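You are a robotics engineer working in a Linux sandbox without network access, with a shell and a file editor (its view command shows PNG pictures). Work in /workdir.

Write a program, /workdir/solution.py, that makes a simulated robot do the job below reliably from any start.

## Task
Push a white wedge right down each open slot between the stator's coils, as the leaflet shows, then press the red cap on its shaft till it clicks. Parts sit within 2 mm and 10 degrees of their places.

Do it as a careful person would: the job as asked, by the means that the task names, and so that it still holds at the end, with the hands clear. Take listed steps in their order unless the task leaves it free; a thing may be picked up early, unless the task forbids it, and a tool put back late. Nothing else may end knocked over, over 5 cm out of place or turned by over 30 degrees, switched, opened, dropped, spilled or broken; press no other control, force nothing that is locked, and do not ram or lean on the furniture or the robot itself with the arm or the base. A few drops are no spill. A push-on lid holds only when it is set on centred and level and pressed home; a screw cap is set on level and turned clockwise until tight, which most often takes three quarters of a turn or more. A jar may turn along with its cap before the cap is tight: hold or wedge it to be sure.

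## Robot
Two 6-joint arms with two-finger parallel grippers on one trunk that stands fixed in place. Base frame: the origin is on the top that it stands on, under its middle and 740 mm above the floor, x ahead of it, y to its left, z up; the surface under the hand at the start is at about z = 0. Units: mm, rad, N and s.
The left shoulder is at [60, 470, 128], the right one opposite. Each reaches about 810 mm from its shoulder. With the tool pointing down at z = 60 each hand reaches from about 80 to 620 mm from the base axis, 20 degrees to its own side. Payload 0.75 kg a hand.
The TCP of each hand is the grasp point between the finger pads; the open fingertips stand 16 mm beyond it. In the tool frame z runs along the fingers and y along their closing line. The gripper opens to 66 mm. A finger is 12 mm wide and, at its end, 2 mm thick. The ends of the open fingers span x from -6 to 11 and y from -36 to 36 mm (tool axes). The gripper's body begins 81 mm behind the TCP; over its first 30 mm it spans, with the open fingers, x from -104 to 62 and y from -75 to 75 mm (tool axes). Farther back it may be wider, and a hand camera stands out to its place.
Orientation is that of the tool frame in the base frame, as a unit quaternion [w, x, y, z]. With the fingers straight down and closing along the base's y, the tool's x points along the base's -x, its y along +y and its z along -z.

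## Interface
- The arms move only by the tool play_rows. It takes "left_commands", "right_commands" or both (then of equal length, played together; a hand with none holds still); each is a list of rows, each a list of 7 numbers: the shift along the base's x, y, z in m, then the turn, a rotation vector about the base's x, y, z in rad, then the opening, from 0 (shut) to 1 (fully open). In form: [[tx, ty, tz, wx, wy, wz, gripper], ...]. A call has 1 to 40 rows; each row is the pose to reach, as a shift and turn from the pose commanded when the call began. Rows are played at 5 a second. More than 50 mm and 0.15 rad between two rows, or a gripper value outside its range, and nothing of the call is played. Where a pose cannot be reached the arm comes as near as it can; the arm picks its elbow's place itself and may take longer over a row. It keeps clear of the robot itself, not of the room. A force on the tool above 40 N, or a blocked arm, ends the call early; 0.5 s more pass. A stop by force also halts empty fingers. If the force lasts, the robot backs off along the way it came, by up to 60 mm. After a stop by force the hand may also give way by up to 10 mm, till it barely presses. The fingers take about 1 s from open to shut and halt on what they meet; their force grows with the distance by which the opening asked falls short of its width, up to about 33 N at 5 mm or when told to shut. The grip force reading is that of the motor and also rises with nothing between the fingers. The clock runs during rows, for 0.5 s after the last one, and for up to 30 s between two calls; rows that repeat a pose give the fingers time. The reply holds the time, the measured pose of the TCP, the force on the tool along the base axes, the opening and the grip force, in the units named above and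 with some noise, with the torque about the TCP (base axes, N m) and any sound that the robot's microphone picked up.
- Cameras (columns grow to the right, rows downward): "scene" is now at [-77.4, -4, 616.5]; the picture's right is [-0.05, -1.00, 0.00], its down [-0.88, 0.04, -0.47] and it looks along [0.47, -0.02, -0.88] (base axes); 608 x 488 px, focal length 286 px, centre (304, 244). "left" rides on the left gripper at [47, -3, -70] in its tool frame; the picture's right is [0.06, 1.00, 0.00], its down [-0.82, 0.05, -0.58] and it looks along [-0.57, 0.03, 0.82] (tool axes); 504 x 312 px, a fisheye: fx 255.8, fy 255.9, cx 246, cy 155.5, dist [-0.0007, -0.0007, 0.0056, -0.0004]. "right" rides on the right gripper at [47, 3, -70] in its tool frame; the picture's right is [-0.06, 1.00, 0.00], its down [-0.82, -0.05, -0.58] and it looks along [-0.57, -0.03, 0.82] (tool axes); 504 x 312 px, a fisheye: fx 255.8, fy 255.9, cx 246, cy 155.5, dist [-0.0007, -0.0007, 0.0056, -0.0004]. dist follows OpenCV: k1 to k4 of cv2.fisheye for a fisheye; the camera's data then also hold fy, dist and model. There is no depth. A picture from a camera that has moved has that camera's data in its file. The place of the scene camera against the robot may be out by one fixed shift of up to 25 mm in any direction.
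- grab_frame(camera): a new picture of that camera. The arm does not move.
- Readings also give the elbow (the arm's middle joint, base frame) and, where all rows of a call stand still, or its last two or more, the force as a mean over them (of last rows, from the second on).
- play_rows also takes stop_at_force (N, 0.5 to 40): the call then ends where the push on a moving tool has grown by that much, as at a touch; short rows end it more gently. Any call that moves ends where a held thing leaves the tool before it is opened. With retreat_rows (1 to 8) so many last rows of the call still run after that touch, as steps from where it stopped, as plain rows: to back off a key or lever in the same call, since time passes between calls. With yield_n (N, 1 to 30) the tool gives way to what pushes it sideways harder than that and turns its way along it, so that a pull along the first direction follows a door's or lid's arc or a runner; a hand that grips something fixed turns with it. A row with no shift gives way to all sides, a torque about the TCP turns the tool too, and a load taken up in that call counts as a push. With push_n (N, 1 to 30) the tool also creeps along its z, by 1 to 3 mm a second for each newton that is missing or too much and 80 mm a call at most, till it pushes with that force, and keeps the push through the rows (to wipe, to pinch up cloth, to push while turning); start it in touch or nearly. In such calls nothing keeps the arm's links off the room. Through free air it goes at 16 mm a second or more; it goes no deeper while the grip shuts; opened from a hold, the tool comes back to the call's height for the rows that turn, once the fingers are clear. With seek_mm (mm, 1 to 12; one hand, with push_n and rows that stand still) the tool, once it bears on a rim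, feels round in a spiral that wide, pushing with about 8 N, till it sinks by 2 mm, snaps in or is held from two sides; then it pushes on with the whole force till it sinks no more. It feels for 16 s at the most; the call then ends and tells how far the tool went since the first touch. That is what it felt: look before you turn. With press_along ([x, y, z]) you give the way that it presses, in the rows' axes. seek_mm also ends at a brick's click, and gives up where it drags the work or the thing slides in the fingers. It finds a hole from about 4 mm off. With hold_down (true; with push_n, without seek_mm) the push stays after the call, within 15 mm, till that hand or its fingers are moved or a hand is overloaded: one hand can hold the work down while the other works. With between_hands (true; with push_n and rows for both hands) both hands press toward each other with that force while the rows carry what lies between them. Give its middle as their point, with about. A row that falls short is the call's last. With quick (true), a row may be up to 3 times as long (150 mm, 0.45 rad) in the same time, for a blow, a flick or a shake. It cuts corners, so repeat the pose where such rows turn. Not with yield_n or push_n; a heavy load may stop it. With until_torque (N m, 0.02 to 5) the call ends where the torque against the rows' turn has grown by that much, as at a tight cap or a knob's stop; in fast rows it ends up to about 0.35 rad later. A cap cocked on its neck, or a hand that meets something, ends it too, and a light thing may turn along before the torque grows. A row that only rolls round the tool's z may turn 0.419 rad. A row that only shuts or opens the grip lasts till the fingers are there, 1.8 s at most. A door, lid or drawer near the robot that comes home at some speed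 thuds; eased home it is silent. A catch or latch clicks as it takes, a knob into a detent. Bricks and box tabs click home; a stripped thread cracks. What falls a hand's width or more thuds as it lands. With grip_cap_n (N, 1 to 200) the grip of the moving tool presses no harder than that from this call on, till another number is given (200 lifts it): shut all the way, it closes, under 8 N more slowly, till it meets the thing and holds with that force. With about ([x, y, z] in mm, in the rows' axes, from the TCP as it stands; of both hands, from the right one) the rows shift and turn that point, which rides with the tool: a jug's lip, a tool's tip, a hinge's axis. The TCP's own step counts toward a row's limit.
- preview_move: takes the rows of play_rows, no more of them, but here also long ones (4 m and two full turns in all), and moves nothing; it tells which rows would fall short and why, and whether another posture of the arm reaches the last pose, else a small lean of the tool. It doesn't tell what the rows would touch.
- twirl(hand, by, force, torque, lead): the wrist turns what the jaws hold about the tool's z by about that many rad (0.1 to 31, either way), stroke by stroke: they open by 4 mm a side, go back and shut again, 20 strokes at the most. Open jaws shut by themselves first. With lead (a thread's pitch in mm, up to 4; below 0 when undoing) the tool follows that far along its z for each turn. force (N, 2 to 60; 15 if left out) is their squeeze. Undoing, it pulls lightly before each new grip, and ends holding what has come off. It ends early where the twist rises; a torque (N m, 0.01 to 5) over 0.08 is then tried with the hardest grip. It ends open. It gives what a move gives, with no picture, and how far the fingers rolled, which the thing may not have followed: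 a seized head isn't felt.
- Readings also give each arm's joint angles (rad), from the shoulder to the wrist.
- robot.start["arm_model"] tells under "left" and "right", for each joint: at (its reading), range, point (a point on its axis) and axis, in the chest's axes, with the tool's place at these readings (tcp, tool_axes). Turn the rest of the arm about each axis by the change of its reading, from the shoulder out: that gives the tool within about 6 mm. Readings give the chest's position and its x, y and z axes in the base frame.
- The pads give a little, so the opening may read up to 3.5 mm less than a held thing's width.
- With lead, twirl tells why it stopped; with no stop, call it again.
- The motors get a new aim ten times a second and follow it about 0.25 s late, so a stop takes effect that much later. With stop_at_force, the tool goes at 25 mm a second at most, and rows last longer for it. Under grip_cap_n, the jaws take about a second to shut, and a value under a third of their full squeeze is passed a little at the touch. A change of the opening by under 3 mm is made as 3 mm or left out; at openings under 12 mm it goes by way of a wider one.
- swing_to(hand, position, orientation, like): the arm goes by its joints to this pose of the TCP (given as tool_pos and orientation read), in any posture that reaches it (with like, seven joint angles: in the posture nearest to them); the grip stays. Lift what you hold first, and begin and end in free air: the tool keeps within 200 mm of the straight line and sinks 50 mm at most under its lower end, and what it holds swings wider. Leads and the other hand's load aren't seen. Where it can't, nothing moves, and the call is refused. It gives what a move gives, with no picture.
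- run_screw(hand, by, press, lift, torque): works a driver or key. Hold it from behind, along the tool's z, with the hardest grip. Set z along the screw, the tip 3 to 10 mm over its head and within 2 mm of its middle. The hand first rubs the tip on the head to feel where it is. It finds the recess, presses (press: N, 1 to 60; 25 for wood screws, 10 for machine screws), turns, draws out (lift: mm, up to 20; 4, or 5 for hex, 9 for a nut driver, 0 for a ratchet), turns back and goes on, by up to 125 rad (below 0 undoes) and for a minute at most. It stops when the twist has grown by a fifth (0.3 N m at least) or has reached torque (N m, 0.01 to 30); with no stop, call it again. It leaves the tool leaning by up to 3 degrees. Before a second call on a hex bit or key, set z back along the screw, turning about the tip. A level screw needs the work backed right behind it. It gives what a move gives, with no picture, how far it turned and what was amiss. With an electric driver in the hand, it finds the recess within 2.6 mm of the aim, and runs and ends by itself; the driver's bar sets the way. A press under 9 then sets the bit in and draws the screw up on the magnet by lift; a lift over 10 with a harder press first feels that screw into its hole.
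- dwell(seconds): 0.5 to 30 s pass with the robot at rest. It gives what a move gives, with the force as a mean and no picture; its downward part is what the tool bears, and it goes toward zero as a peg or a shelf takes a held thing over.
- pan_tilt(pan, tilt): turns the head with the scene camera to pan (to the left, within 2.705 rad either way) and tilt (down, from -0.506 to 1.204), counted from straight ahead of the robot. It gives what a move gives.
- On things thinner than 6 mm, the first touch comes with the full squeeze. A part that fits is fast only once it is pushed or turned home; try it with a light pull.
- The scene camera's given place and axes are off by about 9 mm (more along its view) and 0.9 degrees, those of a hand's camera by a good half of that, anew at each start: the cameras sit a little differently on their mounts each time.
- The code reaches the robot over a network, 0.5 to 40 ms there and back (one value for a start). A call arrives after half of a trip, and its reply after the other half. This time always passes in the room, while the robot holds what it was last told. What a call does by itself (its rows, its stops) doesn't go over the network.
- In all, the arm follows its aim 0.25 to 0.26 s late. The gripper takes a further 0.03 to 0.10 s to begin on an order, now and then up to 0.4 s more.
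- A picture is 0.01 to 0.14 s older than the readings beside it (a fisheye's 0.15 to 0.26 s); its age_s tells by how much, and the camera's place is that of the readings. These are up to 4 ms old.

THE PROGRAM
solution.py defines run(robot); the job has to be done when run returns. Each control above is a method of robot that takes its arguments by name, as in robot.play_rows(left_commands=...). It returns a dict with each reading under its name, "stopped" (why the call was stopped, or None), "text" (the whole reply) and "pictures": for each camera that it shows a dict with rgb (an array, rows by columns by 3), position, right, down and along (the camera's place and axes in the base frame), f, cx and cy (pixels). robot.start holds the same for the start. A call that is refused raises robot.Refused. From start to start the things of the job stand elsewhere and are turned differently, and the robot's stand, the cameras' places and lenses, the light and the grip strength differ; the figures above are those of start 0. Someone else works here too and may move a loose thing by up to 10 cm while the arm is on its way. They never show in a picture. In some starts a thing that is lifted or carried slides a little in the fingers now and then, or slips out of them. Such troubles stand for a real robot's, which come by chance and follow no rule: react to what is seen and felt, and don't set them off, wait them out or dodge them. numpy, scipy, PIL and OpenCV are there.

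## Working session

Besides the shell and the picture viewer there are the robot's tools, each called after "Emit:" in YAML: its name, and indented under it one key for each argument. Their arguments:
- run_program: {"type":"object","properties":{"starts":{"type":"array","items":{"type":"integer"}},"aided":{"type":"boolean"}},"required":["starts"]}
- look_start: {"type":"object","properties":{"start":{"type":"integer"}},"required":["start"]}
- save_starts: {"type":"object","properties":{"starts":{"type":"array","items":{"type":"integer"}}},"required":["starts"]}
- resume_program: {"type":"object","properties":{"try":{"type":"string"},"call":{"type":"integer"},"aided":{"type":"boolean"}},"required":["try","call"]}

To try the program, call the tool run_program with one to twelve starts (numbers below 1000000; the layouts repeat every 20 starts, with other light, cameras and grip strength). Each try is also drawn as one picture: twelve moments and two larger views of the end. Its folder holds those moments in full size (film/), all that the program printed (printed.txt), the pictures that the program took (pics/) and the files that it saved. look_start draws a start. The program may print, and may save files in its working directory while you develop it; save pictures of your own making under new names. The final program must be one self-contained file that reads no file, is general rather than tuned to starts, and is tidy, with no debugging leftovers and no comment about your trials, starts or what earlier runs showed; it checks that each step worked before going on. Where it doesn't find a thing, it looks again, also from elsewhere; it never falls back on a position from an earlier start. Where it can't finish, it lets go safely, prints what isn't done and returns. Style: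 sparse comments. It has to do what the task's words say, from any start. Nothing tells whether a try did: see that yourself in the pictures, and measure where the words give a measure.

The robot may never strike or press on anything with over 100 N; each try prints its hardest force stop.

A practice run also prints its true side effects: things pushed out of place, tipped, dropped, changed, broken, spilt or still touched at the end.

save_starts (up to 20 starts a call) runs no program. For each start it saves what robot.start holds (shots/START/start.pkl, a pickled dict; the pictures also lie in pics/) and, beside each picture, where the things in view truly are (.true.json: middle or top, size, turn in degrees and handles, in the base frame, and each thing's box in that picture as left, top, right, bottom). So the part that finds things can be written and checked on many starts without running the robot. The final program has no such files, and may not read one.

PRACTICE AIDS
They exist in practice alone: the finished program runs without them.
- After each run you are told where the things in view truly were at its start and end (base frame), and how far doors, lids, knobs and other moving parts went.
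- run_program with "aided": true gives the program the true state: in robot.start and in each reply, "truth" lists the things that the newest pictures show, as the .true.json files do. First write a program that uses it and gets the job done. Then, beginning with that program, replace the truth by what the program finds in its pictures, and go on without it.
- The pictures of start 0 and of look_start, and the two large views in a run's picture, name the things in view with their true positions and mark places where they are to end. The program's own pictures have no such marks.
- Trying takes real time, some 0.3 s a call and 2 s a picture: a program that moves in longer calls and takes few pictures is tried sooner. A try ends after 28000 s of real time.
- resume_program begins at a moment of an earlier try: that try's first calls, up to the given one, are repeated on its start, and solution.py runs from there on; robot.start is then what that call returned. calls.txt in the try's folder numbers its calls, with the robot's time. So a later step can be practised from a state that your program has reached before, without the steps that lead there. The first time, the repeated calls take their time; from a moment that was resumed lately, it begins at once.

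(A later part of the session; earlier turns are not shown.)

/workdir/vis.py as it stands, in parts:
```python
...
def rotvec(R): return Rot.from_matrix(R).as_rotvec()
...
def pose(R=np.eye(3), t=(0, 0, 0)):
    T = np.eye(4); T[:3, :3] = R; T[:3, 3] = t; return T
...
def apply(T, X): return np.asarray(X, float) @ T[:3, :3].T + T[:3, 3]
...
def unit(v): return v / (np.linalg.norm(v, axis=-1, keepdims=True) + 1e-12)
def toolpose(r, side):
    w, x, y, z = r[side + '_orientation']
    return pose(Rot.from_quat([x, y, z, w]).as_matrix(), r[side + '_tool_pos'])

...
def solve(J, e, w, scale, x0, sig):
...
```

View /workdir/pics/o1.png

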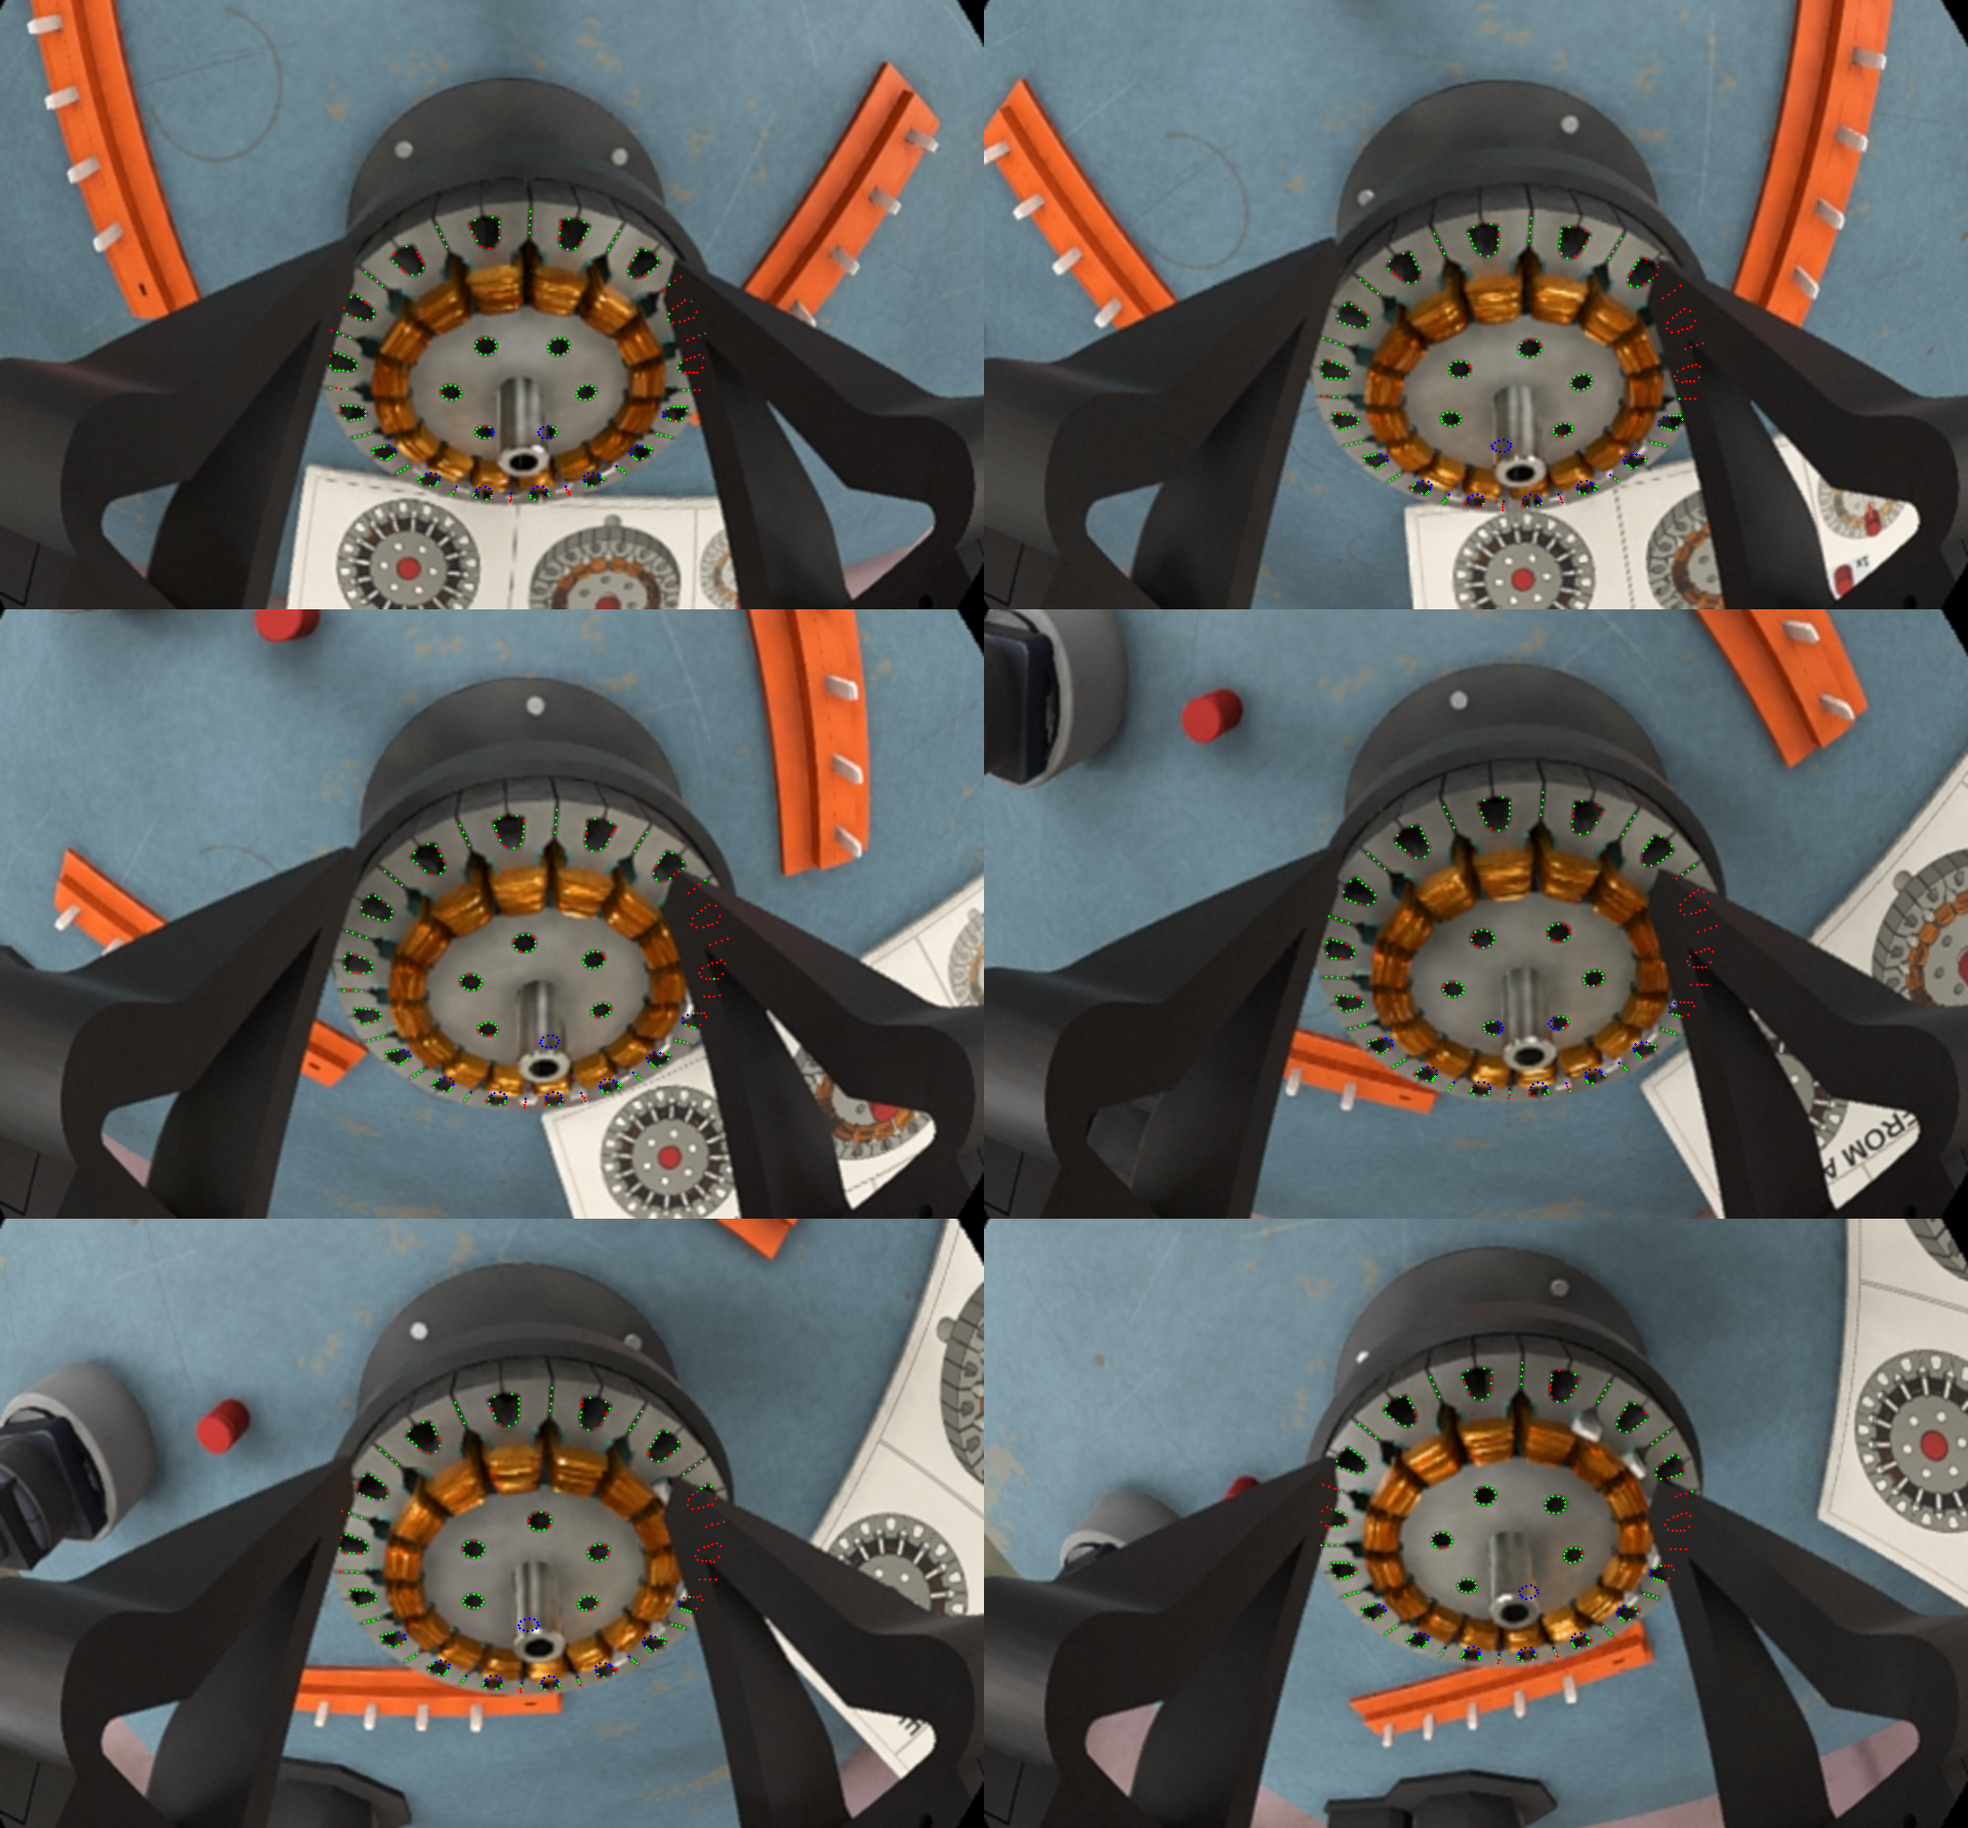

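```bash
cd /workdir && cat > kin.py <<'E'
from vis import *
class Kin:
    def __init__(s, start, side):
        m = start['arm_model'][side]
        s.idx = [i for i, a in enumerate(m['axis']) if np.linalg.norm(a) > .5]
        chest = np.array(start['chest position'])
        s.at = np.array(m['at'])[s.idx]; s.range = np.array(m['range'])[s.idx]
        s.axis = unit(np.array(m['axis'])[s.idx]); s.point = np.array(m['point'])[s.idx] + chest
        s.tool = pose(Rot.from_matrix(np.array(m['tool_axes']).T).as_matrix(), np.array(m['tcp']) + chest)
        s.tool2 = pose(Rot.from_matrix(np.array(m['tool_axes'])).as_matrix(), np.array(m['tcp']) + chest)
    def fk(s, q, want=False):
        T = np.eye(4); A = []; P = []
        for a, p, R in zip(s.axis, s.point, Rot.from_rotvec(s.axis * (q - s.at)[:, None]).as_matrix()):
            A.append(T[:3, :3] @ a); P.append(apply(T, p))
            T = T @ pose(R, p - R @ p)
        T = T @ s.tool
        if not want: return T
        return T, np.r_[np.cross(A, T[:3, 3] - np.array(P)).T, np.array(A).T]
    def ik(s, G, q):
        q = np.array(q, float)
        for _ in range(60):
            T, J = s.fk(q, True)
            e = np.r_[G[:3, 3] - T[:3, 3], rotvec(G[:3, :3] @ T[:3, :3].T)]
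            W = np.array([1, 1, 1, 200, 200, 200.])
            if np.abs(e * W).max() < 1e-3: break
            J = J * W[:, None]
            d = np.linalg.solve(J.T @ J + 4 * np.eye(6), J.T @ (e * W))
            q += d * min(1, .4 / np.abs(d).max())
        return q
E
cat > a2.py <<'E'
from kin import *
np.set_printoptions(precision=1,suppress=True,linewidth=200)
try:
    import matplotlib; print('mpl ok')
except Exception as e: print(e)
for st in (0,):
    start,LOG=pickle.load(open(f'runs/004_start{st}/log2.pkl','rb'))
    K=Kin(start,'left'); qp=None
    print(toolpose(start,'left')*1000,K.tool*1000)
    for e in LOG:
        if 'T' not in e: continue
        q=np.array(e['r']['left_joint angles'])[K.idx]; tool=toolpose(e['r'],'left')
        qm=K.ik(tool,q); qc=K.ik(pose(e['cR'],e['cp']),q)
        if qp is None: qp=qc
        print(e['tag'],'dqc',(qc-qp)*1000,'q-qc',(q-qc)*1000,'fkerr',K.fk(q)[:3,3]-tool[:3,3],'F',e['r']['left_contact_force']); qp=qc
E
python3 a2.py
```

```text
No module named 'matplotlib'
[[ -1000.       0.      -8.  270000. ]
 [    -0.     999.9     12.  108200. ]
 [     8.      12.    -999.9 303600. ]
 [     0.       0.       0.    1000. ]] [[ -1000.      -0.1     -6.6 269900. ]
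 [    -0.2    999.9     12.1 108400. ]
 [     6.6     12.1   -999.9 303500. ]
 [     0.       0.       0.    1000. ]]
a dqc [0. 0. 0. 0. 0. 0.] q-qc [ -3.5 -15.   29.8   1.2   3.3  -4.9] fkerr [-0.1  0.4 -0.5] F [-6.5, 20.7, -7.2]
a dqc [   0.   -22.   204.6   -0.  -182.6   -0.2] q-qc [-0.5  5.   6.2  1.3  8.8 -0.7] fkerr [0.  0.3 0.2] F [4.1, -12.6, 4.8]
s0 dqc [-3.8  3.  -4.9 -0.   2.  -3.8] q-qc [ 3.2  2.  11.1  1.3  6.8  3. ] fkerr [0.  0.3 0.4] F [-1.3, 3.9, -1.5]
s0 dqc [-3.7  3.  -5.  -0.   2.  -3.7] q-qc [ 6.  -1.  16.1  1.3  4.8  6.8] fkerr [-0.3 -0.   0.6] F [-6.3, 12.3, -6.9]
s0 dqc [-3.7  3.1 -5.1 -0.   2.1 -3.7] q-qc [ 5.7 -4.  20.2  1.3  2.8  6.5] fkerr [-0.   0.2  0.1] F [-4.8, 15.2, -6.7]
s0 dqc [-3.7  3.1 -5.2 -0.   2.1 -3.7] q-qc [ 7.4 -7.1 16.4  1.3  4.7  7.2] fkerr [-0.2 -0.1  0.6] F [-6.9, 17.2, -6.1]
s0 dqc [-3.7  3.1 -5.3 -0.   2.1 -3.7] q-qc [ 6.1 -8.3 16.7  1.3  5.5  6. ] fkerr [-0.5  0.2 -0.7] F [-7.8, 17.6, -5.8]
s0 dqc [-3.7  3.2 -5.4 -0.   2.2 -3.7] q-qc [ 4.8 -8.5 13.1  1.3  5.4  5.7] fkerr [-0.  -0.  -0.1] F [-6.8, 18.0, -5.9]
s0 dqc [-3.7  3.2 -5.4 -0.   2.2 -3.7] q-qc [ 5.5 -9.7 14.5  1.3  5.2  6.3] fkerr [-0.4 -0.3 -0.2] F [-8.0, 18.4, -6.3]
s0 dqc [-3.7  3.3 -5.5 -0.   2.3 -3.7] q-qc [ 3.2 -4.   5.   1.3  9.9  4. ] fkerr [-0.1  0.2  0. ] F [-6.9, 17.0, -6.3]
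s0 dqc [ 3.7 -3.3  5.5  0.  -2.3  3.7] q-qc [-0.5 -0.7 -0.5  1.3 10.2  0.3] fkerr [-0.  0.  0.] F [1.7, -2.3, 4.0]
s0 dqc [ 3.7 -3.2  5.4  0.  -2.2  3.7] q-qc [-4.2  2.5 -2.9  1.3 10.4 -3.3] fkerr [ 0.2  0.1 -0.4] F [4.5, -7.4, 6.1]
s0 dqc [ 3.7 -3.2  5.4  0.  -2.2  3.7] q-qc [-1.9  5.7 -2.3  1.3 12.5 -1. ] fkerr [-0.3 -0.2 -0.1] F [5.4, -9.5, 5.5]
s0 dqc [ 3.7 -3.1  5.3  0.  -2.1  3.7] q-qc [-2.6  8.9 -6.6  1.3 14.7 -3.8] fkerr [-0.7 -0.2 -0.2] F [5.2, -9.4, 6.4]
s0 dqc [ 3.7 -3.1  5.2  0.  -2.1  3.7] q-qc [-2.3 12.  -7.8  1.3 16.8 -1.5] fkerr [-0.4  0.3 -0.8] F [4.7, -11.5, 4.4]
s0 dqc [ 3.7 -3.1  5.1  0.  -2.1  3.7] q-qc [-1.  15.  -2.9  1.3 15.8 -2.2] fkerr [-0.5 -0.1 -0.5] F [6.2, -14.2, 4.9]
s0 dqc [ 3.7 -3.   5.   0.  -2.   3.7] q-qc [-1.8 18.  -5.9  1.3 17.8 -3. ] fkerr [-0.7  0.3 -0.6] F [5.9, -15.4, 4.8]
s0 dqc [ 3.8 -3.   4.9  0.  -2.   3.8] q-qc [-3.5 19.  -7.8  1.3 15.8 -4.7] fkerr [ 0.3 -0.2  0.8] F [6.3, -15.0, 4.7]
s1 dqc [-1.4 -8.1 13.5 -0.  -5.4 -1.4] q-qc [-2.2 27.1 -7.3  1.3 16.2 -1.3] fkerr [0.1 0.2 0.1] F [6.8, -19.9, 5.1]
s1 dqc [-1.4 -8.  13.2 -0.  -5.3 -1.4] q-qc [-0.8 31.1 -2.5  1.3 12.5 -2. ] fkerr [-0.2  0.3  0.1] F [7.7, -21.6, 4.0]
s1 dqc [-1.4 -7.9 13.  -0.  -5.1 -1.4] q-qc [ 0.6 31.  -1.6  1.3 12.6 -0.6] fkerr [ 0.1  0.1 -0.4] F [8.8, -21.1, 3.7]
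s1 dqc [-1.4 -7.8 12.9 -0.  -5.  -1.4] q-qc [ 2.  25.8  6.6  1.3  7.6  0.8] fkerr [0.2 0.2 0.9] F [6.9, -18.7, 2.0]
s1 dqc [-1.4 -7.7 12.7 -0.  -4.9 -1.4] q-qc [ 1.4 26.5  2.9  1.3 10.6  2.2] fkerr [0.  0.1 0.3] F [5.8, -20.4, 3.0]
s1 dqc [-1.4 -7.7 12.5 -0.  -4.8 -1.4] q-qc [ 0.8 29.2 -3.6  1.3 13.4  0.7] fkerr [ 0.2 -0.   0.5] F [7.6, -21.0, 3.8]
s1 dqc [-1.4 -7.6 12.3 -0.  -4.8 -1.4] q-qc [ 2.2 24.8  2.   1.3 15.2  2.1] fkerr [-0.   0.4 -0.1] F [7.2, -19.9, 2.7]
s1 dqc [-1.4 -7.5 12.2 -0.  -4.7 -1.4] q-qc [ 3.7 27.3 -0.1  1.3 13.8  3.5] fkerr [-0.1  0.1 -0.4] F [7.4, -19.8, 3.8]
s1 dqc [  1.4   7.5 -12.2   0.    4.7   1.4] q-qc [ 2.2 19.8 12.   1.3  9.2  2.1] fkerr [-0.1  0.1 -0.4] F [0.1, -1.7, -5.0]
s1 dqc [  1.4   7.6 -12.3   0.    4.8   1.4] q-qc [ 0.8 12.2  9.4  1.3 10.4  0.7] fkerr [-0.  -0.  -0.4] F [-3.5, 8.4, -6.5]
s1 dqc [  1.4   7.7 -12.5   0.    4.8   1.4] q-qc [-0.6  4.5  8.9  1.3 10.6 -0.8] fkerr [-0.1 -0.1 -0.3] F [-3.5, 10.9, -6.5]
s1 dqc [  1.4   7.7 -12.7   0.    4.9   1.4] q-qc [-2.  -3.2  8.6  1.3 10.6 -2.2] fkerr [-0.1  0.2 -0.3] F [-6.4, 14.4, -5.1]
s1 dqc [  1.4   7.8 -12.9   0.    5.    1.4] q-qc [ -3.4 -11.   12.4   1.3   9.6  -3.6] fkerr [-0.   0.4  0. ] F [-6.1, 18.9, -5.5]
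s1 dqc [  1.4   7.9 -13.    0.    5.1   1.4] q-qc [ -2.8 -13.9  14.5   1.3   7.5  -4. ] fkerr [-0.  -0.   0.4] F [-6.0, 18.2, -5.5]
s1 dqc [  1.4   8.  -13.2   0.    5.3   1.4] q-qc [ -4.2 -11.9  10.7   1.3  11.2  -5.3] fkerr [ 0.1 -0.1  0.1] F [-6.3, 19.0, -6.4]
s1 dqc [  1.4   8.1 -13.5   0.    5.4   1.4] q-qc [ -3.5 -14.   15.2   1.3  10.8  -4.7] fkerr [-0.1  0.  -0.5] F [-5.7, 19.1, -7.0]
s2 dqc [ -0.    0.1 -10.1  -0.   10.1   0. ] q-qc [ -3.5 -13.1  18.3   1.3   5.8  -4.7] fkerr [0.  0.3 0. ] F [-6.2, 20.0, -6.2]
s2 dqc [ -0.    0.2 -10.4   0.   10.1   0. ] q-qc [-3.5 -9.3 11.7  1.3  7.6 -4.7] fkerr [-0.3  0.1 -0.1] F [-6.8, 18.6, -6.1]
s2 dqc [ -0.    0.4 -10.6   0.   10.2   0. ] q-qc [-3.5 -9.6 15.2  1.3  6.4 -4.7] fkerr [-0.2  0.1 -0.1] F [-5.0, 17.7, -6.4]
s2 dqc [ -0.    0.5 -10.8   0.   10.3   0. ] q-qc [-1.5 -8.1 12.1  1.3  8.1 -2.7] fkerr [-0.5 -0.1 -0.2] F [-6.7, 19.0, -7.1]
s2 dqc [ -0.    0.6 -11.1   0.   10.4   0. ] q-qc [-1.5 -8.8 14.2  1.2  6.6 -2.8] fkerr [-0.5  0.1 -0.2] F [-7.3, 19.3, -6.8]
s2 dqc [ -0.    0.8 -11.3   0.   10.5   0. ] q-qc [-1.5 -9.6 15.5  1.2  7.1 -2.8] fkerr [-0.6  0.1 -0.4] F [-6.7, 19.3, -7.7]
s2 dqc [ -0.    0.9 -11.6   0.   10.7   0. ] q-qc [-1.5 -9.5 13.1  1.2  8.4 -2.8] fkerr [-0.6  0.2  0.2] F [-7.3, 19.3, -7.5]
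s2 dqc [ -0.    1.1 -11.9   0.   10.8   0. ] q-qc [-1.5 -6.6  9.   1.2  9.6 -2.8] fkerr [-0.2  0.1 -0.5] F [-5.1, 19.1, -7.6]
s2 dqc [  0.   -1.1  11.9  -0.  -10.8  -0. ] q-qc [-1.5 -5.5 -2.9  1.2 13.4 -2.8] fkerr [-0.2 -0.  -0.4] F [1.8, -2.4, 5.6]
s2 dqc [  0.   -0.9  11.6  -0.  -10.7  -0. ] q-qc [-1.5 -4.6 -7.5  1.2 15.1 -2.8] fkerr [-0.2 -0.1 -0.2] F [2.2, -3.6, 5.6]
s2 dqc [  0.   -0.8  11.3  -0.  -10.5  -0. ] q-qc [-1.5 -3.8 -4.8  1.2 15.6 -2.8] fkerr [-0.  -0.3 -0.2] F [2.0, -5.3, 5.4]
s2 dqc [  0.   -0.6  11.1  -0.  -10.4  -0. ] q-qc [-1.5 -3.1 -1.9  1.3 15.1 -2.7] fkerr [-0.2  0.2 -0.2] F [2.5, -7.2, 6.6]
s2 dqc [  0.   -0.5  10.8  -0.  -10.3  -0. ] q-qc [-1.5 -2.6  3.2  1.3 13.4 -2.7] fkerr [-0.1  0.3 -0.7] F [3.4, -7.7, 5.7]
s2 dqc [  0.   -0.4  10.6  -0.  -10.2  -0. ] q-qc [-1.5 -2.3 -2.3  1.3 13.6 -2.7] fkerr [-0.1  0.5 -0.6] F [2.2, -5.4, 5.6]
s2 dqc [  0.   -0.2  10.4  -0.  -10.1  -0. ] q-qc [-1.5 -4.1  1.3  1.3 10.8 -2.7] fkerr [-0.2  0.2  0.4] F [2.6, -7.5, 4.9]
s2 dqc [  0.   -0.1  10.1   0.  -10.1  -0. ] q-qc [-1.5 -4.   3.2  1.3 12.8 -2.7] fkerr [-0.2  0.4  0.5] F [3.2, -4.4, 4.5]
creep dqc [0. 0. 0. 0. 0. 0.] q-qc [-1.5 -4.   3.2  1.3 12.8 -2.7] fkerr [-0.2  0.4  0.5] F [2.2, -4.2, 4.6]
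creep dqc [0. 0. 0. 0. 0. 0.] q-qc [-1.5 -4.   3.2  1.3 12.8 -2.7] fkerr [-0.2  0.4  0.5] F [2.0, -4.4, 4.3]
creep dqc [0. 0. 0. 0. 0. 0.] q-qc [-1.5 -4.   3.2  1.3 12.8 -2.7] fkerr [-0.2  0.4  0.5] F [2.3, -5.5, 4.8]
creep dqc [0. 0. 0. 0. 0. 0.] q-qc [-1.5 -4.   3.2  1.3 12.8 -2.7] fkerr [-0.2  0.4  0.5] F [3.0, -4.4, 4.5]
rot dqc [ 38.1 -27.4  45.3   0.  -18.   38.1] q-qc [-3.6 23.4  8.9  1.2  7.8 -3.8] fkerr [-0.2  0.5 -0.5] F [7.8, -20.2, 3.4]
rot dqc [ -19.8  -67.8  109.8   -0.2  -41.7 -412.5] q-qc [ 4.1 23.2  7.1  2.4  7.5  8.7] fkerr [-0.3  0.2 -0.2] F [6.1, -19.0, 2.9]
rot dqc [ -33.3  -43.7   68.8   -0.3  -24.9 -426. ] q-qc [ 2.4 28.9 -5.7  1.7 15.4  5.6] fkerr [0.1 0.3 0. ] F [6.6, -18.7, 1.9]
rot dqc [ -41.2  -14.7   22.8   -0.3   -8.  -433.9] q-qc [-1.4 27.6 -2.5  5.  14.4  1.5] fkerr [ 0.2  0.5 -0.3] F [4.5, -14.8, 1.1]
rot dqc [ -41.    16.1  -24.9   -0.3    8.8 -433.7] q-qc [ 2.6 11.5  6.4  5.3 15.6  5.2] fkerr [0.  0.1 0.3] F [-4.5, 6.2, -6.0]
rot dqc [ -32.8   44.9  -70.7   -0.3   25.6 -425.5] q-qc [ 4.3 -5.3  2.1  3.6 22.   6.6] fkerr [ 0.3 -0.   0.3] F [-8.3, 16.0, -6.0]
rot dqc [ -19.1   68.7 -111.4   -0.2   42.4 -411.8] q-qc [ 0.4 -1.1 -5.5  5.8 24.6  4.4] fkerr [-0.2 -0.1  0.1] F [-10.3, 17.1, -6.1]
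rot dqc [   7.3  185.  -317.9    0.1  132.3 -778.1] q-qc [ 0.1  4.  -8.6 -2.3 28.3  6.6] fkerr [-0.3 -0.2 -0.3] F [-10.4, 20.5, -4.8]
rot dqc [  -7.3 -185.   317.9   -0.1 -132.3  778.1] q-qc [  0.4  37.9 -13.5   3.8  30.6  -3.6] fkerr [ 0.3  0.4 -0.1] F [10.0, -20.2, 2.9]
rot dqc [  51.9 -113.6  182.1    0.4  -68.   837.3] q-qc [ -5.4  28.5  -5.6   7.3  22.6 -11.8] fkerr [-0.1  0.2 -0.2] F [9.1, -17.8, 3.2]
rot dqc [ 82.2  -1.3   2.1   0.7  -0.7 867.5] q-qc [ -5.6  22.9   4.3   6.7   9.4 -10.4] fkerr [-0.4 -0.1  0.2] F [3.4, -4.8, -3.0]
rot dqc [  53.   111.5 -178.5    0.4   66.5  838.4] q-qc [ 2.4 -7.6 15.9 -0.8 -1.2  3.2] fkerr [-0.1  0.1 -0.5] F [-5.4, 17.9, -5.9]
rot dqc [  -6.1  183.9 -315.5   -0.   131.   779.4] q-qc [  6.4 -15.5  22.3  -7.7   0.8  -0.2] fkerr [0.1 0.3 0.7] F [-7.2, 23.1, -7.4]
rot dqc [ -52.2  220.4 -411.    -0.4  190.3  733.2] q-qc [ 9.6 -8.9 19.4 -9.3  7.6 -1.5] fkerr [-0.2  0.2  0.4] F [-8.3, 21.1, -7.0]
```

```bash
cd /workdir && sed -i '/tool2/d' kin.py && cat > build.py <<'E'
import sys,re
out=''
for f in sys.argv[1:]:
    out+=re.sub(r'(?m)^from (vis|kin|arm|hold|fing|wedge) import \*\n','',open(f).read())+'\n'
open('solution.py','w').write(out)
E
cat > e3.py <<'E'
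DOWN = np.diag([-1.0, 1.0, -1.0])
LOG=[]
class Arm:
    def __init__(s, robot, side):
        s.robot, s.side = robot, side
        s.K=Kin(robot.start,side); s.take(robot.start); s.g=1.0
    def take(s,r):
        s.r=r; s.T=toolpose(r,s.side); s.qr=np.array(r[s.side+'_joint angles'])[s.K.idx]
    def swing(s,G):
        x,y,z,w=Rot.from_matrix(G[:3,:3]).as_quat()
        s.take(s.robot.swing_to(hand=s.side,position=[float(a) for a in G[:3,3]],orientation=[float(a) for a in (w,x,y,z)]))
        print(s.r['text'])
        s.qc=s.K.ik(G,s.qr)
    def play(s,qs,tag=None,**kw):
        C=s.K.fk(s.qc); rows=[]
        for q in qs:
            G=s.K.fk(q); rows.append([float(a) for a in (*(G[:3,3]-C[:3,3])/1000,*rotvec(G[:3,:3]@C[:3,:3].T),s.g)])
        s.take(s.robot.play_rows(**{s.side+'_commands':rows},**kw)); s.qc=np.array(qs[-1])
        LOG.append(dict(tag=tag,qs=np.array(qs),r=s.r))
        if 'reach' in s.r['text'] or s.r['stopped']: print(s.r['text'])
def run(robot):
    L,R=Arm(robot,'left'),Arm(robot,'right')
    R.swing(pose(DOWN,[258,-280,300]))
    L.swing(pose(DOWN,[220,20,200]))
    print(L.qr-L.qc)
    D=np.array([4,20,10,5,5,5])*1e-3
    for j in range(6):
        E=np.eye(6)[j]
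        for sg in (1,-1):
            for i in range(16 if sg>0 else 22): L.play([L.qc+sg*E*D[j]*.2],('ramp',j))
        for sg in (1,-1):
            for A in (.8,.9,1,1.1,1.2,1.3,1.4,1.6,1.8,2,2.5,3):
                if j==1 and A>1.7: continue
                c=L.qc.copy(); c[j]=L.qr[j]
                L.play([c+sg*A*D[j]*E,c],('pulse',j,sg*A))
        c=L.qc.copy(); c[j]=L.qr[j]; L.play([c],('c',j))
    pickle.dump((robot.start,LOG),open('log.pkl','wb'))
E
python3 build.py vis.py kin.py e3.py
```

```text
(no output)
```

Emit:
run_program:
  starts: [3,4,6]
  aided: true

```text
start 3: the program ran to its end; ended at 296 s after 372 calls; force stops 0; side effects: none; picture: runs/005_start3/film.png
truly, at the start (base frame, mm): hard slot wedge middle [230.0, 228.0, 22.0], turned -105.0 degrees; hard slot wedge middle [269.0, 218.0, 22.0], turned -105.0 degrees; hard slot wedge middle [307.0, 207.0, 22.0], turned -105.0 degrees; hard slot wedge middle [346.0, 197.0, 22.0], turned -105.0 degrees; hard slot wedge middle [385.0, 187.0, 22.0], turned -105.0 degrees; hard slot wedge middle [423.0, 176.0, 22.0], turned -105.0 degrees; hard slot wedge middle [249.0, -226.0, 22.0], turned -88.0 degrees; hard slot wedge middle [289.0, -225.0, 22.0], turned -88.0 degrees; hard slot wedge middle [328.0, -224.0, 22.0], turned -88.0 degrees; hard slot wedge middle [368.0, -223.0, 22.0], turned -88.0 degrees; hard slot wedge middle [408.0, -222.0, 22.0], turned -88.0 degrees; shaft cap middle [148.0, -57.0, 12.0], turned -96.0 degrees; half-wedged stator middle [360.0, 0.0, 74.0], turned -90.0 degrees; wedge holder middle [327.0, 202.0, 8.0], turned -105.0 degrees; wedge holder middle [348.0, -223.0, 8.0], turned -88.0 degrees; wedging leaflet middle [617.0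, 9.0, 133.0], turned -90.0 degrees
truly, at the end (base frame, mm): hard slot wedge middle [230.0, 228.0, 22.0], turned -105.0 degrees; hard slot wedge middle [269.0, 218.0, 22.0], turned -105.0 degrees; hard slot wedge middle [307.0, 207.0, 22.0], turned -105.0 degrees; hard slot wedge middle [346.0, 197.0, 22.0], turned -105.0 degrees; hard slot wedge middle [249.0, -226.0, 22.0], turned -88.0 degrees; hard slot wedge middle [289.0, -225.0, 22.0], turned -88.0 degrees; hard slot wedge middle [328.0, -224.0, 22.0], turned -88.0 degrees; hard slot wedge middle [368.0, -223.0, 22.0], turned -88.0 degrees; hard slot wedge middle [408.0, -222.0, 22.0], turned -88.0 degrees; shaft cap middle [148.0, -57.0, 12.0], turned -96.0 degrees; half-wedged stator middle [360.0, 0.0, 74.0], turned -90.0 degrees; wedge holder middle [327.0, 202.0, 8.0], turned -105.0 degrees; wedge holder middle [348.0, -223.0, 8.0], turned -88.0 degrees; wedging leaflet middle [617.0, 9.0, 133.0], turned -90.0 degrees
time_s: 1.4
left_tool_pos: [277.4, 87.0, 303.1]
left_orientation: [-0.003, 0.0, 1.0, 0.007]
left_contact_force: [-5.0, 10.1, -9.7]
left_wrist_torque: [-0.31, -0.17, -0.03]
left_finger_gap: 66.0
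left_finger_force: 0.0
left_joint angles: [1.056, 0.386, 0.0, 0.777, 0.0, 1.995, 1.054]
left_elbow: [143.0, 323.9, 384.0]
right_tool_pos: [259.8, -276.4, 294.3]
right_orientation: [-0.008, 0.001, 1.0, -0.009]
right_contact_force: [7.5, 7.6, 8.0]
right_wrist_torque: [-0.2, 0.28, -0.01]
right_finger_gap: 66.0
right_finger_force: 0.1
right_joint angles: [0.77, -0.23, 0.0, 1.599, -0.002, 1.798, 0.77]
right_elbow: [52.2, -477.3, 433.9]
chest position: [-0.0, -0.0, 127.9]
chest axes: [[1.0, 0.0, 0.0], [0.0, 1.0, 0.0], [0.0, 0.0, 1.0]]
head pan, tilt: [0.058, 1.091]
time_s: 2.5
left_tool_pos: [220.9, 21.1, 199.0]
left_orientation: [0.0, 0.001, 1.0, 0.003]
left_contact_force: [1.8, -3.0, 7.0]
left_wrist_torque: [0.25, 0.06, -0.05]
left_finger_gap: 66.0
left_finger_force: 0.0
left_joint angles: [1.227, 0.429, 0.0, 1.066, 0.0, 1.651, 1.225]
left_elbow: [119.9, 302.0, 375.8]
right_tool_pos: [259.8, -277.2, 293.7]
right_orientation: [-0.009, 0.001, 1.0, -0.01]
right_contact_force: [8.0, 8.0, 6.9]
right_wrist_torque: [-0.28, 0.12, -0.04]
right_finger_gap: 66.0
right_finger_force: 0.1
right_joint angles: [0.768, -0.232, 0.0, 1.602, -0.002, 1.798, 0.768]
right_elbow: [51.8, -478.1, 434.0]
chest position: [-0.0, -0.0, 127.9]
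chest axes: [[1.0, 0.0, 0.0], [0.0, 1.0, 0.0], [0.0, 0.0, 1.0]]
head pan, tilt: [0.058, 1.091]
[-0.00199228  0.00163735  0.00067113 -0.00070447  0.00173152 -0.00320678]

start 4: the program ran to its end; ended at 303 s after 372 calls; force stops 0; side effects: none; picture: runs/005_start4/film.png
truly, at the start (base frame, mm): hard slot wedge middle [185.0, 161.0, 22.0], turned -61.0 degrees; hard slot wedge middle [220.0, 181.0, 22.0], turned -61.0 degrees; hard slot wedge middle [255.0, 200.0, 22.0], turned -61.0 degrees; hard slot wedge middle [290.0, 220.0, 22.0], turned -61.0 degrees; hard slot wedge middle [325.0, 240.0, 22.0], turned -61.0 degrees; hard slot wedge middle [359.0, 259.0, 22.0], turned -61.0 degrees; hard slot wedge middle [253.0, -229.0, 22.0], turned -86.0 degrees; hard slot wedge middle [293.0, -226.0, 22.0], turned -86.0 degrees; hard slot wedge middle [333.0, -223.0, 22.0], turned -86.0 degrees; hard slot wedge middle [372.0, -221.0, 22.0], turned -86.0 degrees; hard slot wedge middle [412.0, -218.0, 22.0], turned -86.0 degrees; shaft cap middle [161.0, 19.0, 12.0], turned -90.0 degrees; half-wedged stator middle [360.0, 0.0, 74.0], turned -90.0 degrees; wedge holder middle [272.0, 210.0, 8.0], turned -61.0 degrees; wedge holder middle [352.0, -222.0, 8.0], turned -86.0 degrees
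truly, at the end (base frame, mm): hard slot wedge middle [185.0, 161.0, 22.0], turned -61.0 degrees; hard slot wedge middle [220.0, 181.0, 22.0], turned -61.0 degrees; hard slot wedge middle [253.0, -229.0, 22.0], turned -86.0 degrees; hard slot wedge middle [293.0, -226.0, 22.0], turned -86.0 degrees; hard slot wedge middle [333.0, -223.0, 22.0], turned -86.0 degrees; hard slot wedge middle [372.0, -221.0, 22.0], turned -86.0 degrees; hard slot wedge middle [412.0, -218.0, 22.0], turned -86.0 degrees; shaft cap middle [161.0, 19.0, 12.0], turned -90.0 degrees; half-wedged stator middle [360.0, 0.0, 74.0], turned -90.0 degrees; wedge holder middle [272.0, 210.0, 8.0], turned -61.0 degrees; wedge holder middle [352.0, -222.0, 8.0], turned -86.0 degrees; wedging leaflet middle [662.0, -9.0, 133.0], turned -78.0 degrees
time_s: 1.4
left_tool_pos: [268.1, 112.5, 303.8]
left_orientation: [-0.003, 0.0, 1.0, 0.005]
left_contact_force: [-1.9, 1.2, -1.8]
left_wrist_torque: [-0.11, -0.18, 0.03]
left_finger_gap: 66.0
left_finger_force: 0.1
left_joint angles: [1.044, 0.255, 0.0, 0.976, 0.0, 1.923, 1.044]
left_elbow: [127.0, 354.9, 403.1]
right_tool_pos: [260.6, -276.0, 293.4]
right_orientation: [-0.011, -0.002, 1.0, -0.01]
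right_contact_force: [8.1, 8.6, 8.4]
right_wrist_torque: [-0.17, 0.3, -0.02]
right_finger_gap: 66.0
right_finger_force: 0.1
right_joint angles: [0.768, -0.225, 0.0, 1.597, 0.002, 1.801, 0.764]
right_elbow: [54.0, -476.1, 434.2]
chest position: [-0.1, -0.1, 127.9]
chest axes: [[1.0, 0.0, 0.0], [0.0, 1.0, 0.0], [0.0, 0.0, 1.0]]
head pan, tilt: [-0.065, 1.012]
time_s: 2.5
left_tool_pos: [221.5, 21.8, 198.4]
left_orientation: [-0.001, 0.001, 1.0, 0.004]
left_contact_force: [1.0, -2.1, 3.6]
left_wrist_torque: [0.31, 0.1, -0.06]
left_finger_gap: 66.0
left_finger_force: 0.0
left_joint angles: [1.225, 0.429, 0.0, 1.068, 0.0, 1.653, 1.222]
left_elbow: [121.1, 302.0, 376.0]
right_tool_pos: [260.4, -276.4, 292.9]
right_orientation: [-0.011, -0.002, 1.0, -0.01]
right_contact_force: [7.8, 8.0, 8.3]
right_wrist_torque: [-0.2, 0.3, 0.02]
right_finger_gap: 66.0
right_finger_force: 0.1
right_joint angles: [0.768, -0.225, 0.0, 1.599, 0.002, 1.799, 0.764]
right_elbow: [53.0, -475.9, 433.9]
chest position: [-0.1, -0.1, 127.9]
chest axes: [[1.0, 0.0, 0.0], [0.0, 1.0, 0.0], [0.0, 0.0, 1.0]]
head pan, tilt: [-0.065, 1.012]
[-0.00365461  0.00180144  0.00236545 -0.00071491  0.00397038 -0.00581781]

start 6: the program ran to its end; ended at 301 s after 372 calls; force stops 0; side effects: none; picture: runs/005_start6/film.png
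truly, at the start (base frame, mm): hard slot wedge middle [237.0, 180.0, 22.0], turned -70.0 degrees; hard slot wedge middle [275.0, 193.0, 22.0], turned -70.0 degrees; hard slot wedge middle [313.0, 207.0, 22.0], turned -70.0 degrees; hard slot wedge middle [350.0, 221.0, 22.0], turned -70.0 degrees; hard slot wedge middle [388.0, 235.0, 22.0], turned -70.0 degrees; hard slot wedge middle [425.0, 249.0, 22.0], turned -70.0 degrees; hard slot wedge middle [295.0, -147.0, 22.0], turned -115.0 degrees; hard slot wedge middle [331.0, -164.0, 22.0], turned -115.0 degrees; hard slot wedge middle [367.0, -181.0, 22.0], turned -115.0 degrees; hard slot wedge middle [404.0, -198.0, 22.0], turned -115.0 degrees; hard slot wedge middle [440.0, -214.0, 22.0], turned -115.0 degrees; shaft cap middle [174.0, 20.0, 12.0], turned -103.0 degrees; half-wedged stator middle [360.0, 0.0, 74.0], turned -90.0 degrees; wedge holder middle [331.0, 214.0, 8.0], turned -70.0 degrees; wedge holder middle [386.0, -189.0, 8.0], turned -115.0 degrees; wedging leaflet middle [650.0, 102.0, 133.0], turned -95.0 degrees
truly, at the end (base frame, mm): hard slot wedge middle [237.0, 180.0, 22.0], turned -70.0 degrees; hard slot wedge middle [275.0, 193.0, 22.0], turned -70.0 degrees; hard slot wedge middle [295.0, -147.0, 22.0], turned -115.0 degrees; hard slot wedge middle [331.0, -164.0, 22.0], turned -115.0 degrees; hard slot wedge middle [367.0, -181.0, 22.0], turned -115.0 degrees; hard slot wedge middle [404.0, -198.0, 22.0], turned -115.0 degrees; hard slot wedge middle [440.0, -214.0, 22.0], turned -115.0 degrees; shaft cap middle [174.0, 20.0, 12.0], turned -103.0 degrees; half-wedged stator middle [360.0, 0.0, 74.0], turned -90.0 degrees; wedge holder middle [331.0, 214.0, 8.0], turned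 -70.0 degrees; wedge holder middle [386.0, -189.0, 8.0], turned -115.0 degrees; wedging leaflet middle [650.0, 102.0, 133.0], turned -95.0 degrees
time_s: 1.6
left_tool_pos: [268.5, 111.6, 304.0]
left_orientation: [-0.003, 0.0, 1.0, 0.005]
left_contact_force: [-0.5, 0.9, -0.6]
left_wrist_torque: [-0.11, -0.12, 0.02]
left_finger_gap: 66.0
left_finger_force: 0.0
left_joint angles: [1.044, 0.258, 0.0, 0.969, 0.0, 1.927, 1.044]
left_elbow: [127.8, 354.2, 402.9]
right_tool_pos: [260.9, -276.0, 293.2]
right_orientation: [-0.011, 0.001, 1.0, -0.01]
right_contact_force: [7.8, 8.9, 8.6]
right_wrist_torque: [-0.15, 0.3, -0.03]
right_finger_gap: 66.0
right_finger_force: 0.0
right_joint angles: [0.766, -0.225, 0.0, 1.597, 0.002, 1.798, 0.768]
right_elbow: [53.9, -476.2, 433.9]
chest position: [0.0, 0.1, 128.0]
chest axes: [[1.0, 0.0, 0.0], [0.0, 1.0, 0.0], [0.0, 0.0, 1.0]]
head pan, tilt: [0.007, 1.011]
time_s: 2.7
left_tool_pos: [221.1, 21.5, 199.3]
left_orientation: [0.0, 0.001, 1.0, 0.002]
left_contact_force: [1.1, -0.5, 5.4]
left_wrist_torque: [0.26, 0.12, -0.06]
left_finger_gap: 66.0
left_finger_force: 0.1
left_joint angles: [1.227, 0.426, 0.0, 1.07, 0.0, 1.649, 1.223]
left_elbow: [119.9, 302.2, 377.0]
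right_tool_pos: [260.6, -276.4, 293.4]
right_orientation: [-0.011, 0.001, 1.0, -0.01]
right_contact_force: [8.0, 8.6, 8.0]
right_wrist_torque: [-0.13, 0.17, -0.02]
right_finger_gap: 66.0
right_finger_force: 0.1
right_joint angles: [0.766, -0.227, 0.0, 1.599, 0.002, 1.798, 0.768]
right_elbow: [52.9, -477.0, 434.1]
chest position: [0.0, 0.1, 128.0]
chest axes: [[1.0, 0.0, 0.0], [0.0, 1.0, 0.0], [0.0, 0.0, 1.0]]
head pan, tilt: [0.007, 1.011]
[-0.00210602 -0.0016894   0.00500609 -0.0007209  -0.00011464 -0.00535831]
```

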